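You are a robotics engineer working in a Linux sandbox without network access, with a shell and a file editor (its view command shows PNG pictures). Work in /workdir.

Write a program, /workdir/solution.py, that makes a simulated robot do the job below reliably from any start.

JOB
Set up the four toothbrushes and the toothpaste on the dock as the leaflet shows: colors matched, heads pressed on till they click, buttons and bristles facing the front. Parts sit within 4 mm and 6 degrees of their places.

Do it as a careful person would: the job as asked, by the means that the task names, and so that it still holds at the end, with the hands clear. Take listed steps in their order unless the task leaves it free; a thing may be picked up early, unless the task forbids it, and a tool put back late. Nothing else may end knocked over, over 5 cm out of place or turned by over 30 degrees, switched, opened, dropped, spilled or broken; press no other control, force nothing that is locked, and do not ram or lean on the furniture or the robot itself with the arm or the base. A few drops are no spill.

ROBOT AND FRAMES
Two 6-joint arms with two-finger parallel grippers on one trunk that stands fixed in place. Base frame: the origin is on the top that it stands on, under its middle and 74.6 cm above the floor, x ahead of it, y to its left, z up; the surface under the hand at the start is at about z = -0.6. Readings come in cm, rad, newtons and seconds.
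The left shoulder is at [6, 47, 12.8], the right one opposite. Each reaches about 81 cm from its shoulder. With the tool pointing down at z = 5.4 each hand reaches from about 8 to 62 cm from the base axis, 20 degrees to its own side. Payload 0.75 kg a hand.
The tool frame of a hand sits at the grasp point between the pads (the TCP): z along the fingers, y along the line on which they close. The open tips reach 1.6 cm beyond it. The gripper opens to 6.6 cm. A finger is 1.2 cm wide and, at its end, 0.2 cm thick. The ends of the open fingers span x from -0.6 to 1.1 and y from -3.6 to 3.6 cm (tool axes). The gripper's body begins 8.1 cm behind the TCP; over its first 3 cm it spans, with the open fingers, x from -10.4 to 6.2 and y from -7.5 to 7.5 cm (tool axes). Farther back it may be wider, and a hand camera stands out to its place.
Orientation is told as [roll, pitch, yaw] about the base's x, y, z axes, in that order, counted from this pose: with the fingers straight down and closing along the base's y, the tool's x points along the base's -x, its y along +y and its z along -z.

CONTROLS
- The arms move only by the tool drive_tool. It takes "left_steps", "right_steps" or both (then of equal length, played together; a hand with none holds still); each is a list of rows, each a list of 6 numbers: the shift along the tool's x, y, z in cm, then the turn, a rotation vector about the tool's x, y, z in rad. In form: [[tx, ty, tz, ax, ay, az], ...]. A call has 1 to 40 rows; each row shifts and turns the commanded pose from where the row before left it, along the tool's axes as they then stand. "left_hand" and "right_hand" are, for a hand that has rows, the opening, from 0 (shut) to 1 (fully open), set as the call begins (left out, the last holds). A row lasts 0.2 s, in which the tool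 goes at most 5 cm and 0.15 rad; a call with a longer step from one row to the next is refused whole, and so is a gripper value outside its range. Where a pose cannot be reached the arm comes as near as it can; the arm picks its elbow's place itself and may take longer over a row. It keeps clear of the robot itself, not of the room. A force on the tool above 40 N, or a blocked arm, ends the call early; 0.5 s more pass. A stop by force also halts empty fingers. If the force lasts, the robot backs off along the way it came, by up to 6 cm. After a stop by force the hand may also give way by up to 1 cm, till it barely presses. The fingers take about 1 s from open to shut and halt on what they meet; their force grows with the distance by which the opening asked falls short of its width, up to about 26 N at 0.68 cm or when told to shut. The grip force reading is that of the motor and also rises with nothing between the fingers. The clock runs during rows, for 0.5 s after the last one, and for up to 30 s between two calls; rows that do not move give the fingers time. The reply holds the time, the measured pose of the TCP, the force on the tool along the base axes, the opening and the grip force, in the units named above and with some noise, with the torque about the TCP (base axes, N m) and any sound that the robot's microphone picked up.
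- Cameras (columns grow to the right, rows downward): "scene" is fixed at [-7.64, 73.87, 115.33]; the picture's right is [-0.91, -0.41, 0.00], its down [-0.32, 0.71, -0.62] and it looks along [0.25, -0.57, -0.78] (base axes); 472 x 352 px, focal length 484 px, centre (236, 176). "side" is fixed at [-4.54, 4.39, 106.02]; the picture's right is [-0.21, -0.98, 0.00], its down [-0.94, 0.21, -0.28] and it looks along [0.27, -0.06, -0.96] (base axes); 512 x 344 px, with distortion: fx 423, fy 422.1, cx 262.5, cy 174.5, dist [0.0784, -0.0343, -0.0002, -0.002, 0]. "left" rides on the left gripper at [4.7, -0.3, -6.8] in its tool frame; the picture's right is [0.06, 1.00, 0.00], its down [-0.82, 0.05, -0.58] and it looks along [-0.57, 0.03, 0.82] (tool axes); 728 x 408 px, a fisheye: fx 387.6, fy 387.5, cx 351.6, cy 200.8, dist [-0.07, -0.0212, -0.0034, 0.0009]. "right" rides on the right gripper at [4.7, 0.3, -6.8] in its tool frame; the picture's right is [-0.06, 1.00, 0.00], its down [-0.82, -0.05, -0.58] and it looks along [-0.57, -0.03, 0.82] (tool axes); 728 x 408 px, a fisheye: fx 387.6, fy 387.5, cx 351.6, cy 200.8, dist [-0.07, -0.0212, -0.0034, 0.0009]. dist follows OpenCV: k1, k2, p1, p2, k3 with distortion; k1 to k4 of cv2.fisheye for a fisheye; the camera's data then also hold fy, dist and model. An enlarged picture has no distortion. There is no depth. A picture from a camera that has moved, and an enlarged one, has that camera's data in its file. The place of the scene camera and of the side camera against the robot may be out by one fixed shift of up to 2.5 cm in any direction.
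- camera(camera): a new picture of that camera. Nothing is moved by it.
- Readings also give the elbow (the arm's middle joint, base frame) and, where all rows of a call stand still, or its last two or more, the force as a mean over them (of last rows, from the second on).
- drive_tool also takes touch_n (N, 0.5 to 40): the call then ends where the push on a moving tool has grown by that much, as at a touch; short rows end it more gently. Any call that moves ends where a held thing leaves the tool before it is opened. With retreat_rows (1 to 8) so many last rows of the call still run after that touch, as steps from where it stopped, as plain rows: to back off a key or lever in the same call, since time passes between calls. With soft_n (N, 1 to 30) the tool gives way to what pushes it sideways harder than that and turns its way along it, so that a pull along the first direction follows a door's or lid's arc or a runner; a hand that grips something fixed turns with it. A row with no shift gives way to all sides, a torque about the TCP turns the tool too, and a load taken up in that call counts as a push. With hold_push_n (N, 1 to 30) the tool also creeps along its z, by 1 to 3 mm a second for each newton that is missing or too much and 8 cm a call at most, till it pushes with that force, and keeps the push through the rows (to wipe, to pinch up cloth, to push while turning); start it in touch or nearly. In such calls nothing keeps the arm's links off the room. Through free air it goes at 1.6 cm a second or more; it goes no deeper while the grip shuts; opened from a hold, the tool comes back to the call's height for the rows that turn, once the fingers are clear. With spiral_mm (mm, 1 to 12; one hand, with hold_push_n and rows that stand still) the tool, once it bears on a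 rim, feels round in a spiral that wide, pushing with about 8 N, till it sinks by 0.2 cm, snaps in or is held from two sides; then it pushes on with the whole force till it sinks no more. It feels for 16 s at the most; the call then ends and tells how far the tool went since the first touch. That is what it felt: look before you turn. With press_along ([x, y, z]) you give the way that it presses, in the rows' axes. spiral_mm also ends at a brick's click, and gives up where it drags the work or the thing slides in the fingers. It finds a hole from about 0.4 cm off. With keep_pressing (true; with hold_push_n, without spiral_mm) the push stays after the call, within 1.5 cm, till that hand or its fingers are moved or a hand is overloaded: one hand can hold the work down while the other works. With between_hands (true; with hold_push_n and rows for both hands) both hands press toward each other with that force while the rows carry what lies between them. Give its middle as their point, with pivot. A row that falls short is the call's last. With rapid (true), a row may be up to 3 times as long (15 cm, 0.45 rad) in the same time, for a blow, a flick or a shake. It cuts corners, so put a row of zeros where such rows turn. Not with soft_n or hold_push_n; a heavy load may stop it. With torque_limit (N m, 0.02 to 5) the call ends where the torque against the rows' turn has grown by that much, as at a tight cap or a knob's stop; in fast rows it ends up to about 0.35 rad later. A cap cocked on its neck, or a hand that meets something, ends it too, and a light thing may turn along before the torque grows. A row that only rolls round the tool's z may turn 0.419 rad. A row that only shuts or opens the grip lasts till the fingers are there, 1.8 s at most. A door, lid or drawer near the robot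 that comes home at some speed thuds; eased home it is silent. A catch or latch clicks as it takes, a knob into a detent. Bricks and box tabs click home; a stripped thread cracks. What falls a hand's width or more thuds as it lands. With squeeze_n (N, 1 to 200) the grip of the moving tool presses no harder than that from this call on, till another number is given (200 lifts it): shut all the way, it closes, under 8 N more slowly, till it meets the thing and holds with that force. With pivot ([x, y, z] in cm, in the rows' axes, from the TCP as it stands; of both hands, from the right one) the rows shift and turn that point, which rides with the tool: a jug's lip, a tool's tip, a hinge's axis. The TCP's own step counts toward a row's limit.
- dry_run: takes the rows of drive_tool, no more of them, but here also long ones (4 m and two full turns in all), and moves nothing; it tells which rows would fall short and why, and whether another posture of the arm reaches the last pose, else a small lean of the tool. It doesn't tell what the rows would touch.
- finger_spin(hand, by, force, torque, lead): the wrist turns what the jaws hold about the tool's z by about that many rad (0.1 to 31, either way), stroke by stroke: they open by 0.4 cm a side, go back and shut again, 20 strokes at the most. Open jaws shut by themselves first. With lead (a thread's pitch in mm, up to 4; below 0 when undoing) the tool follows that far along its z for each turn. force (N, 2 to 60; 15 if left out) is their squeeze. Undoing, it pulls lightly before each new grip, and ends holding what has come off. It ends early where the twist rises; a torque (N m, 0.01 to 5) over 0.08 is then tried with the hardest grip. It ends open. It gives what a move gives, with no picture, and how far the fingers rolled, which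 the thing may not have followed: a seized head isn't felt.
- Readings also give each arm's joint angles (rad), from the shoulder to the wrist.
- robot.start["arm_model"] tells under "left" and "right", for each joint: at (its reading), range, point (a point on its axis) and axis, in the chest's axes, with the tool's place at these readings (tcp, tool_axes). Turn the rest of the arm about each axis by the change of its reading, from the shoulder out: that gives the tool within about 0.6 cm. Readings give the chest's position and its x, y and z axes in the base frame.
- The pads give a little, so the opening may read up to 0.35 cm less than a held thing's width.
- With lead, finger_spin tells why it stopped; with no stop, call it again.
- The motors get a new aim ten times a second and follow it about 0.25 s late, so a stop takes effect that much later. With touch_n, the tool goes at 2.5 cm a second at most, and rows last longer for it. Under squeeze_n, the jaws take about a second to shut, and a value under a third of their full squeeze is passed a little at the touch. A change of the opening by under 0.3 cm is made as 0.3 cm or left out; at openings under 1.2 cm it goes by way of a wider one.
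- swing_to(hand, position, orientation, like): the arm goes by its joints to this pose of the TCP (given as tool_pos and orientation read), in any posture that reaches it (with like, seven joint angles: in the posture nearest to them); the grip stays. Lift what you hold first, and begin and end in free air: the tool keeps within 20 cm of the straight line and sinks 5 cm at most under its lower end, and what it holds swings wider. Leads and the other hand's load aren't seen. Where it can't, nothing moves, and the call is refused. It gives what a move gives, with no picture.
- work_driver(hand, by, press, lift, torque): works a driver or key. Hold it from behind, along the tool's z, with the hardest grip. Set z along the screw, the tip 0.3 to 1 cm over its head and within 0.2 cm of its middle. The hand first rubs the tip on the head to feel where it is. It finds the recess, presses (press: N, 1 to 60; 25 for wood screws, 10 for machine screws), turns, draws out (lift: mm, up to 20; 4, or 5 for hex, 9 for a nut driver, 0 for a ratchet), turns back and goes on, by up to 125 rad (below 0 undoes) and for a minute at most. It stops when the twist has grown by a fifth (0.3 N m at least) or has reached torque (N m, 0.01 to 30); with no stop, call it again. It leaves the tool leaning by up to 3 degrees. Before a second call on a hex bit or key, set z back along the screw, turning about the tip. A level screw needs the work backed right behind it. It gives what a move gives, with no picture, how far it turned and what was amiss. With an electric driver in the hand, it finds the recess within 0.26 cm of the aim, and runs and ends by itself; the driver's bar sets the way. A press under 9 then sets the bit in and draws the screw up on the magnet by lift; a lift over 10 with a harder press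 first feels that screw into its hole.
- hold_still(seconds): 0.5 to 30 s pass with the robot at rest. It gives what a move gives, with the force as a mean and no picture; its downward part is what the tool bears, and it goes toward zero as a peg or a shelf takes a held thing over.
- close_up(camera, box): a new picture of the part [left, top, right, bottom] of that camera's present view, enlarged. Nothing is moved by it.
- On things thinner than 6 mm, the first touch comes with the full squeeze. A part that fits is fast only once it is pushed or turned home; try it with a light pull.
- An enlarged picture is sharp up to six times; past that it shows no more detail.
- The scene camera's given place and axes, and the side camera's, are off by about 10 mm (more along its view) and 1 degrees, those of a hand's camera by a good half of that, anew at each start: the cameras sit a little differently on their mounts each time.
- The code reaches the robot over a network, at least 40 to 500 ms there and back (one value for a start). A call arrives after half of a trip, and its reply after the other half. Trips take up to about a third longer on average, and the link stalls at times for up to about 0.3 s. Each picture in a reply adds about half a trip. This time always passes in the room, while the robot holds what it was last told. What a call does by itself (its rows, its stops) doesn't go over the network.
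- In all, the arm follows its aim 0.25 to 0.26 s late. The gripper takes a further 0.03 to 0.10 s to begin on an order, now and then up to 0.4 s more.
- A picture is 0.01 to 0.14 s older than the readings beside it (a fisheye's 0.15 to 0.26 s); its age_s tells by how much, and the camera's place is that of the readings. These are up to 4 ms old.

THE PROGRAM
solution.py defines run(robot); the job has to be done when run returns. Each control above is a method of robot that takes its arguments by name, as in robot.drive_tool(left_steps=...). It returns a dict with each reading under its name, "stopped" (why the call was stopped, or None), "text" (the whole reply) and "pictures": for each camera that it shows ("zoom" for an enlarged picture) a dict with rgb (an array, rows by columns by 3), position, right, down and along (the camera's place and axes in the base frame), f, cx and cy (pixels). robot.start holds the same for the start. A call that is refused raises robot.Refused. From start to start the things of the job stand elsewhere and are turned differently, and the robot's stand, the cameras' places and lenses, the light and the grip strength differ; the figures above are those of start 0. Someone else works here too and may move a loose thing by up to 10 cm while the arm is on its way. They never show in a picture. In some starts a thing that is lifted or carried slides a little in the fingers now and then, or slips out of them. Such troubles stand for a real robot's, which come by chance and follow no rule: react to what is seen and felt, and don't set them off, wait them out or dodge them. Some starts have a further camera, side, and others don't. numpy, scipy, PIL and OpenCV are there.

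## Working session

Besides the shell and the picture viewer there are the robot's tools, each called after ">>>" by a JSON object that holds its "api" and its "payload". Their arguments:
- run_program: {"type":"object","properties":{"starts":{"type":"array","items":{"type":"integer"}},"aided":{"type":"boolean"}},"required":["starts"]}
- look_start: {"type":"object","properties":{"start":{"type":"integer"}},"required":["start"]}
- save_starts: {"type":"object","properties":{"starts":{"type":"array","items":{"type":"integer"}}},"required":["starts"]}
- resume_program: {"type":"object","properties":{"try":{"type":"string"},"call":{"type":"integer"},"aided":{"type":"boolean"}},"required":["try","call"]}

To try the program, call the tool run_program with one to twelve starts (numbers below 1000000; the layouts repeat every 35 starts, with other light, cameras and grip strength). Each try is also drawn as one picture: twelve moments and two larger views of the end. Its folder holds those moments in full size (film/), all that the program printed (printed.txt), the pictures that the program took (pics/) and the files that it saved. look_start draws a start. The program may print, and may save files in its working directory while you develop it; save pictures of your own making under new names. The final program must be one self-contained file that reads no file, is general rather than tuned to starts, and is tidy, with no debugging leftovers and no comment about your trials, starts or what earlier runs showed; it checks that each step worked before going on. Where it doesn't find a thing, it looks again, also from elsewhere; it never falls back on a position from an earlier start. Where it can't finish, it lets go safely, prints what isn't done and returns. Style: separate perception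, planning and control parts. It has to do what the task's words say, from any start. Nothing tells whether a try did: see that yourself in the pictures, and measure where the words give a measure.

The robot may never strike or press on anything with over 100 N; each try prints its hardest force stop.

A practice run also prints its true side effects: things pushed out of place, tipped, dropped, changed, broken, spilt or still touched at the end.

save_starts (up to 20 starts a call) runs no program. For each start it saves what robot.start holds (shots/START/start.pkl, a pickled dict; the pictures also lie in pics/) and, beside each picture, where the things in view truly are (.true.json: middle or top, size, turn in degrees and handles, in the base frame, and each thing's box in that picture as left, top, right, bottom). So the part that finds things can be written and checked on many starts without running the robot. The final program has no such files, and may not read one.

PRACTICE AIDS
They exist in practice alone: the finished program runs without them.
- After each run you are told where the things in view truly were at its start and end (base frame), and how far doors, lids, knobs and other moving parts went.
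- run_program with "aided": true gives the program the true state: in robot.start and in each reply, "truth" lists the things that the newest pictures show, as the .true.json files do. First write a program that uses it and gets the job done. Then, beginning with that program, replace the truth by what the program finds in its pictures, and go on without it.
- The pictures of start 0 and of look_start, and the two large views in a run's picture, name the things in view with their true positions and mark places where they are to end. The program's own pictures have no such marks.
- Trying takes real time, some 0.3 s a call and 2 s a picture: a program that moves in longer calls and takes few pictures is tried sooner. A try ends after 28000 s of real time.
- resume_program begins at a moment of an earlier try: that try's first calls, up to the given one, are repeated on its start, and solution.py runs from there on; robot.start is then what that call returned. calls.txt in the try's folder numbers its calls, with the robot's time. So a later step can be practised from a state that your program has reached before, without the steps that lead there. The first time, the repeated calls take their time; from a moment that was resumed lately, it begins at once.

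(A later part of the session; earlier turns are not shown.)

```bash
cd /workdir; cat src/90_job.py
```

```text
# ======================================================================================
# The job
# ======================================================================================

class Job(Cell):
    """Takes, places, turns and presses the parts."""

    SQUARE = 2 * DEG

    def spaces_for(self, part):
        handling = HANDLING[part.shape]
        return {side: self.space(arm, hand_balls(handling.opening, handling.width), [part])
                for side, arm in self.arms.items()}

    def route(self, part, stopovers=4):
        return Route(part.shape, self.spaces_for(part), np.array([part.goal] + free_spots(self.scene, stopovers)))

    def take(self, arm, part, tool):
        """Close the fingers on a part, after a last look from close by."""
        handling, planned, middle = HANDLING[part.shape], part.pose, part.middle
        if abs(arm.width - handling.opening) > 0.3:
            arm.grip(handling.opening)
        self.travel(arm, arm.true.angles(tool @ shift(BACK_OFF)))
        if not self.refit(arm.look(around(part.corners, 0.5)), part, 0.25) or norm(part.middle - middle) > 0.8:
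            raise Setback(f'the {part.name} has moved')
        tool = part.pose @ inverse(planned) @ tool
        try:
            self.close_in(arm, tool)
            arm.grip(0, squeeze_n=handling.squeeze)
            LOG('  shut', arm.width, arm.reply[arm.side + '_grasp_force'])
            if abs(arm.width - handling.width) > 0.6:
                raise Setback(f'the fingers missed the {part.name}')
        except Setback:
            part.fumbles.append(apply(tool, TIPS[None]))
            arm.grip(handling.opening)
            arm.slide(tool @ shift(BACK_OFF))
            raise
        arm.load, arm.in_hand = part, centred(inverse(arm.tool) @ part.pose)
        arm.stance, arm.hitches = part.shape.stance(part.pose), 0
        part.held, part.pose = True, None

    def close_in(self, arm, tool):
        """Bring the open fingers round a part, without leaning on whatever they may meet."""
        def miss():
            return apply(tool - arm.tool, PINCH[None])[0]

        def leans():
            return -miss()[2] > arm.give(9) or arm.force[2] > 11

        arm.slide(tool, pace=0.3)
        if norm(miss()) > 0.9:
            raise Setback('something is in the way of the fingers')
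        if norm(miss()) > 0.18 and not leans():
            arm.come_again(tool[:3, :3] @ BACK_OFF / 2, np.clip(miss(), -0.3, 0.3))
        if norm(miss()) > 0.35 or leans():
            arm.slide(up(0.05) @ arm.tool)
        LOG('  at', to_twist(inverse(tool) @ arm.tool), arm.force)

    def check_hold(self, arm, points=np.zeros((0, 3))):
        """See how the load sits in the fingers; return the view, which also shows the points."""
        part = arm.load
        for margin in (0.5, 3):
            if arm.width < 0.3:
                raise Setback(f'the {part.name} has slipped out')
            view = arm.look(np.vstack([around(apply(arm.load_pose, part.shape.corners), margin), points]))
            fit = fit_in_hand(view, part.shape, arm.tool, arm.in_hand, self.scene.screens())
            LOG('  hold', fit.score, fit.shown, arm.width, to_twist(inverse(arm.tool @ shift(PINCH)) @ fit.pose @ inverse(arm.in_hand) @ shift(PINCH)), DEV.compare(part, fit.pose))
            SHOW('hold', view, (part.shape, fit.pose))
            if fit.score > (0.5 if margin < 1 else 0.4) and fit.shown > 0.1:
                arm.in_hand = inverse(arm.tool) @ fit.pose
                return view
        raise Setback(f'the {part.name} does not sit well in the fingers')

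    def check_seat(self, arm, slack):
        """See the load and as much as shows of its seat in one picture, so that the arm's errors drop out."""
        part = arm.load
        view = self.check_hold(arm, around(part.mouth, 5 if part.support.shape is DOCK else 0.6))
        return self.fit_seat(view, part, slack)

    def release(self, arm, pose):
        """Let go of the load, which should come to rest in the given pose; back off and see whether it did."""
        part = arm.load
        arm.load, part.held, part.pose = None, False, pose
        arm.grip(HANDLING[part.shape].opening)
        arm.slide(arm.tool @ shift(BACK_OFF))
        if part.shape is COVER and part.sits(2):
            self.look_on_seat(part)
            return
        view = arm.look(around(part.corners, 2))
        if part.support.shape is HANDLE and part.sits(2):
            self.refit(view, part.support, 0.15)
        if not self.refit(view, part, 0.2) and part.pose is not None:
            self.examine(part)

    def pick(self, part):
        self.examine(part)
        if part.shape in FRONTS and not part.front_known:
            self.find_front(part)
        if part.shape is COVER and tilt_of(part.pose) > 1:
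            self.find_open_end(part)
        if self.scene.missing():
            raise Setback(f'something near the {part.name} has moved')
        plan = None
        for stopovers in (0, 4):
            route = self.route(part, stopovers)
            with suppress(Setback):
                plan = route.pick(part, self.scene.ground, anyhow=stopovers > 0)
                if plan[0] < 6.5:
                    break
        if plan is None:
            raise Setback(f'the {part.name} cannot be taken where it is')
        arm, tool = self.arms[plan[1]], plan[2]
        LOG('PICK', part.name, *plan[:2], len(route.poses), 'pitch', np.arcsin(-tool[2, 2]) / DEG, tool[:3, 3], arm.true.angles(tool))
        self.take(arm, part, tool)
        part.clicked = False
        on_brush = arm.load_pose[2, 3] > HANDLE_SHOULDER
        arm.slide(up(HANDLING[part.shape].rise + 1.5 if on_brush else 3.5) @ arm.tool, pace=0.3)
        self.check_hold(arm)
        return arm, route

    def put(self, arm, route, aside=False):
        """Bring the load to its seat, or else to the best spot on the table."""
        stances = [arm.stance, *(shift(on_axis([0, 1.5, 4])) @ arm.load.shape.stance(arm.load_pose))]
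        at_goal, target = route.place(arm.side, arm.in_hand, stances, self.scene.ground, aside)
        LOG('PUT', arm.load.name, at_goal, yaw_of(inverse(arm.load.goal) @ target) / DEG, 'hold', (inverse(arm.in_hand) @ shift(PINCH))[2, 3], 'flipped' * int(arm.in_hand[0, 2] > 0), np.arcsin(-arm.in_hand[2, 2]) / DEG, arm.true.angles(target @ inverse(arm.in_hand)))
        if at_goal:
            target = self.seat(arm, turn(2, yaw_of(target)))
        else:
            self.travel(arm, arm.true.angles(up(2) @ target @ inverse(arm.in_hand)))
            with suppress(Setback):
                self.check_hold(arm)
            arm.slide(up(0.6) @ target @ inverse(arm.in_hand), pace=0.15)
            arm.glide(UPWARD * (target - arm.load_pose)[2, 3])
        self.release(arm, target)

    def seat(self, arm, attitude):
        """Lower the load onto its seat; return its pose there."""
        part, handling = arm.load, HANDLING[arm.load.shape]
        hover = handling.rise + 2

        def tool_for(height):
            return shift(part.over_seat(height)) @ attitude @ inverse(arm.in_hand)

        self.sight(part.support, part.mouth, near=arm.true.angles(tool_for(hover)))
        if not self.check_seat(arm, 0.25):
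            self.examine(part.support)
        self.travel(arm, arm.true.angles(tool_for(hover)))
        self.check_hold(arm)
        safe_height = arm.tool[2, 3]
        try:
            self.pass_gate(arm, tool_for)
            self.slide_home(arm, tool_for)
        except Setback:
            rise = max(safe_height - arm.tool[2, 3], part.over_seat(hover)[2] - arm.load_pose[2, 3])
            arm.slide(up(rise) @ arm.tool, pace=0.3)
            raise
        return shift(part.over_seat(handling.halts[-1])) @ attitude

    def pass_gate(self, arm, tool_for):
        """Bring the load past the narrowest place; `tool_for` gives the tool's pose for a height over the seat."""
        part, (above, through) = arm.load, HANDLING[arm.load.shape].gate
        # The camera is least sure of distances, so further tries are spread along its line of sight.
        ahead = unit((arm.load_pose - arm.true.camera(arm.q))[:3, 3] * LEVEL)
        # A cover passes the bristles best when it is a little toward the front.
        middle = -0.16 * part.goal[:3, 1] * (part.shape is COVER)
        for distance in (0, 0.12, -0.12, 0.24, -0.24):
            if tilt_of(arm.load_pose) > 8 * DEG:
                raise Setback(f'the {part.name} has swung in the fingers')
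            aside = middle + ahead * distance + RANDOM.normal(0, 0.07, 3) * LEVEL * (part.setbacks > 0)
            arm.slide(*shift(aside) @ [tool_for(above + 1.5), tool_for(above)], pace=0.2)
            self.line_up(arm, above, aside)
            if self.lower(arm, through, 0.22):
                return
        raise Setback(f'the {part.name} does not go on')

    def slide_home(self, arm, tool_for):
        """Bring the load on down to where it is let go; a cover is kept upright and centred on its long way."""
        part, is_cover = arm.load, arm.load.shape is COVER
        for height in HANDLING[part.shape].halts:
            arrived = self.lower(arm, height + 0.05, 0.8 if is_cover else 0.4, centring=is_cover)
            if is_cover and 5 * DEG < tilt_of(arm.load_pose) < 16 * DEG:
                arm.slide(tool_for(max(height, (arm.load_pose - part.goal)[2, 3])), pace=0.2)
            if not arrived:
                raise Setback(f'the {part.name} did not go home')
            if is_cover:
                self.line_up(arm, height, leeway=2.2)

    def line_up(self, arm, height, aside=0, leeway=1.0):
        """Come down to a height over the seat again and again, till the load's foot is seen right there."""
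        for allowed, share in ((0.05, 0.9), (0.06, 0.7), (0.08, 0.6), (0.12, 0.6), (np.inf, 0)):
            self.check_seat(arm, 0.1)
            miss = arm.load.over_seat(height) + aside - arm.load_pose[:3, 3]
            LOG('  over', miss, aside)
            if norm(miss * [1, 1, 0.6]) > 1:
                raise Setback(f'the {arm.load.name} has slid in the fingers')
            if norm(miss * [1, 1, 0.12]) < leeway * allowed:
                return
            arm.come_again(2.6 * UPWARD, share * miss * [1, 1, 0.7])

    def lower(self, arm, height, allowed, centring=False):
        """Go on down till the load is at a height over its seat; return whether it fell short by less than allowed."""
        target = arm.load.over_seat(height)
        for _ in range(2):
            way = target - arm.load_pose[:3, 3]
            arm.glide(way * [centring, centring, way[2] < 0])
            self.check_hold(arm)
            LOG('  down', height, (arm.load_pose - arm.load.goal)[:3, 3], 'tilt %.1f' % (tilt_of(arm.load_pose) / DEG), arm.reply[arm.side + '_force'])
            shortfall = arm.load_pose[2, 3] - target[2]
            if not allowed < shortfall < max(1.6 * allowed, arm.give(7)):  # so much may be due to the joints' friction
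                break
        return shortfall < allowed

    def twist(self, part, grip=None):
        """Turn a part on its seat toward the front, taking hold of it or else of `grip`, which is fast on it.

        A loose head that is square with its handle is pressed on."""
        angle = -yaw_of(part.offset) if part.front_known or abs(yaw_of(part.offset)) > 0.5 else 1.0
        part = grip or part
        loose = part.shape is HEAD and not part.clicked
        ready = loose and abs(angle) < 2 * self.SQUARE + 0.3 * DEG * part.tries
        # A head rubs on its shaft, so it is eased up; if it is wedged there, a push keeps the handle from turning.
        rise = 0 if ready or not loose else 0.12 if part.offset[2, 3] > 1.2 else -0.3
        side, tool, stroke = plan_twist(self.spaces_for(part), part, angle)
        arm = self.arms[side]
        LOG('TWIST', part.name, side, angle / DEG, stroke / DEG, 'rise', rise, 'z', part.offset[2, 3], 'pitch', np.arcsin(-tool[2, 2]) / DEG, arm.true.angles(tool))
        self.take(arm, part, tool)
        pose = shift(arm.load_pose[:3, 3]) @ turn(2, yaw_of(arm.load_pose))
        arc = up(rise) @ pose @ turn(2, np.linspace(0, stroke, 2 + int(abs(stroke) / 0.15))) @ inverse(arm.in_hand)
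        try:
            arm.slide(*arc, pace=0.6)
            LOG('  turned', to_twist(inverse(pose @ turn(2, stroke)) @ arm.load_pose))
            if ready:
                self.press(arm, arc[-1])
        finally:
            pose[2, 3] = part.goal[2, 3] if part.clicked else arm.load_pose[2, 3]
            self.release(arm, pose @ turn(2, yaw_of(inverse(pose) @ arm.load_pose)))

    def press(self, arm, tool):
        """Press the held head down harder and harder, till it clicks."""
        for force in (6, 12, 16, 20, 23, 26, 29, 32, 35):
            arm.bear_down(up(arm.tool[2, 3] - tool[2, 3]) @ tool, force)
            LOG('  press', force, to_twist(shift(-tool[:3, 3]) @ arm.tool @ inverse(tool) @ shift(tool[:3, 3])), arm.reply[arm.side + '_force'], arm.width, arm.reply.get('heard'))
            if arm.load.clicked or arm.tool[2, 3] < tool[2, 3] - 2:
                break
        arm.bear_down(arm.tool, 0)

    def advance(self, part):
        """Do the next thing that a part needs."""
        holder = self.holder
        if holder and holder.width < 0.3:
            holder.load.lose(holder.tool[:3, 3])
            holder.load = None
        elif self.scene.uncertain():
            self.search()
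        elif holder:
            holder.hitches += 1
            self.put(holder, self.route(holder.load), aside=holder.hitches > 2)
        elif not part.sits(1.8 * (part.shape is HEAD)):
            self.put(*self.pick(part))
        elif part.shape is HANDLE:
            self.square_handle(part)
        elif part.shape is HEAD:
            self.fasten_head(part)
        else:
            part.done = True

    def is_square(self, handle, leeway=1.0):
        return handle.sits() and handle.front_known and abs(yaw_of(handle.offset)) < leeway * self.SQUARE

    def square_handle(self, handle):
        self.find_front(handle)
        handle.done = self.is_square(handle, 1 + handle.tries / 20)
        head = next(part for part in self.scene.parts if part.support is handle and part.shape is HEAD)
        if not handle.done and head.clicked and handle.setbacks % 2:  # a handle may be hemmed in by its neighbours
            self.twist(handle, grip=head)
            head.done = False
        elif not handle.done:
            self.twist(handle)

    def fasten_head(self, head):
        handle = head.support
        self.find_front(handle)
        self.find_front(head)
        LOG('  skew', yaw_of(head.offset) / DEG, 'handle', yaw_of(handle.offset) / DEG, head.front_known, handle.front_known, 'z', head.offset[2, 3])
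        if head.clicked or (head.tries > 10 and head.sits() and abs(yaw_of(head.offset)) < 0.1):
            # The two now turn as one, so they share what angle is left between them.
            head.skew = yaw_of(head.offset)
            share = 0.4 if head.front_known and abs(head.skew) < 0.15 else 0
            handle.seat = shift(handle.seat[:3, 3]) @ turn(2, -share * head.skew)
            head.done, handle.done = True, self.is_square(handle)
        else:
            self.twist(head if handle.front_known else handle)

    def do_step(self, parts):
        """Seat the parts of one of the leaflet's steps, the one with the longest way first."""
        places = [part.middle for part in parts if part.pose is not None]
        queue = [part for part in parts if not part.done]
        if not self.scene.missing():
            queue.sort(key=lambda part: -norm(part.goal[:3, 3] - np.mean(places, 0)))
        while queue:
            part = queue[0]
            part.tries += 1
            if part.tries > 40:
                raise Stuck(f'the {part.name} could not be seated')
            try:
                self.advance(part)
            except Setback as setback:
                print(f'Trying anew: {setback}')
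                LOG('SETBACK', setback)
                part.setbacks += 1
                if not part.held:
                    queue.append(queue.pop(0))
            if part.done:
                LOG('DONE', part.name, to_twist(part.offset), DEV.save(self, part.name))
                queue.remove(part)

    def inspect(self):
        """Look over the finished work; what does not pass has to be done again."""
        handles, _, _, covers, pastes = self.scene.steps
        for parts, look in ((handles, self.find_front), (covers, self.look_on_seat), (pastes, self.examine)):
            for part in parts:
                if not self.scene.missing():
                    with suppress(Setback):
                        look(part)
                    part.done = self.is_square(part, 1.6) if part.shape is HANDLE else part.sits()
                    LOG('INSPECT', part.name, part.done, part.sits(9) and to_twist(part.offset))

    def open_steps(self):
        return [parts for parts in self.scene.steps if not all(part.done for part in parts)]

    def do_all(self):
        """Take the leaflet's steps in their order, till the work passes inspection."""
        for _ in range(4):
            while self.open_steps():
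                self.do_step(self.open_steps()[0])
            self.inspect()
            if not self.open_steps():
                return

    def withdraw(self):
        """Set down what is still held, and take both hands away."""
        for _ in range(3):
            with suppress(Setback):
                if self.holder:
                    self.put(self.holder, self.route(self.holder.load), aside=True)
                for arm in self.arms.values():
                    self.park(arm)

    def report(self):
        """Print how the finished brushes were seen to stand, and what is not done."""
        for part in self.scene.parts:
            if part.shape is HEAD and part.done and part.support.sits():
                button = yaw_of(inverse(self.scene.dock.pose) @ part.support.pose)
                print(f'{part.colour}: button {button / DEG:+.0f} deg, bristles {(button + part.skew) / DEG:+.0f} deg,',
                      'clicked' if part.clicked else 'no click heard')
        left = [part.name for part in self.scene.parts if not part.done]
        print('Not done: ' + ', '.join(left) if left else 'All parts are in their places.')


def run(robot):
    job = Job(robot)
    try:
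        job.wake()
        job.search(job.calibrate())
        job.do_all()
    except Exception as trouble:  # whatever it is, the hands still have to let go safely
        print(f'Giving up: {trouble!r}')
    job.withdraw()
    job.report()
```

```bash
cd /workdir; cat runs/048_start124/printed.txt | cut -c1-200 | head -120
```

```text
Trying anew: the green head does not sit well in the fingers
Trying anew: the green head does not sit well in the fingers
Trying anew: the green head does not sit well in the fingers
Trying anew: the clear cover has moved
Trying anew: the right arm cannot go straight there
Trying anew: the right arm cannot reach there
Trying anew: the clear cover did not go home
Trying anew: the left arm cannot reach there
Giving up: Stuck('the clear cover could not be seated')
blue: button +1 deg, bristles +1 deg, clicked
pink: button -2 deg, bristles +1 deg, clicked
green: button -2 deg, bristles -1 deg, clicked
orange: button +0 deg, bristles +1 deg, clicked
Not done: clear cover, teal toothpaste
```

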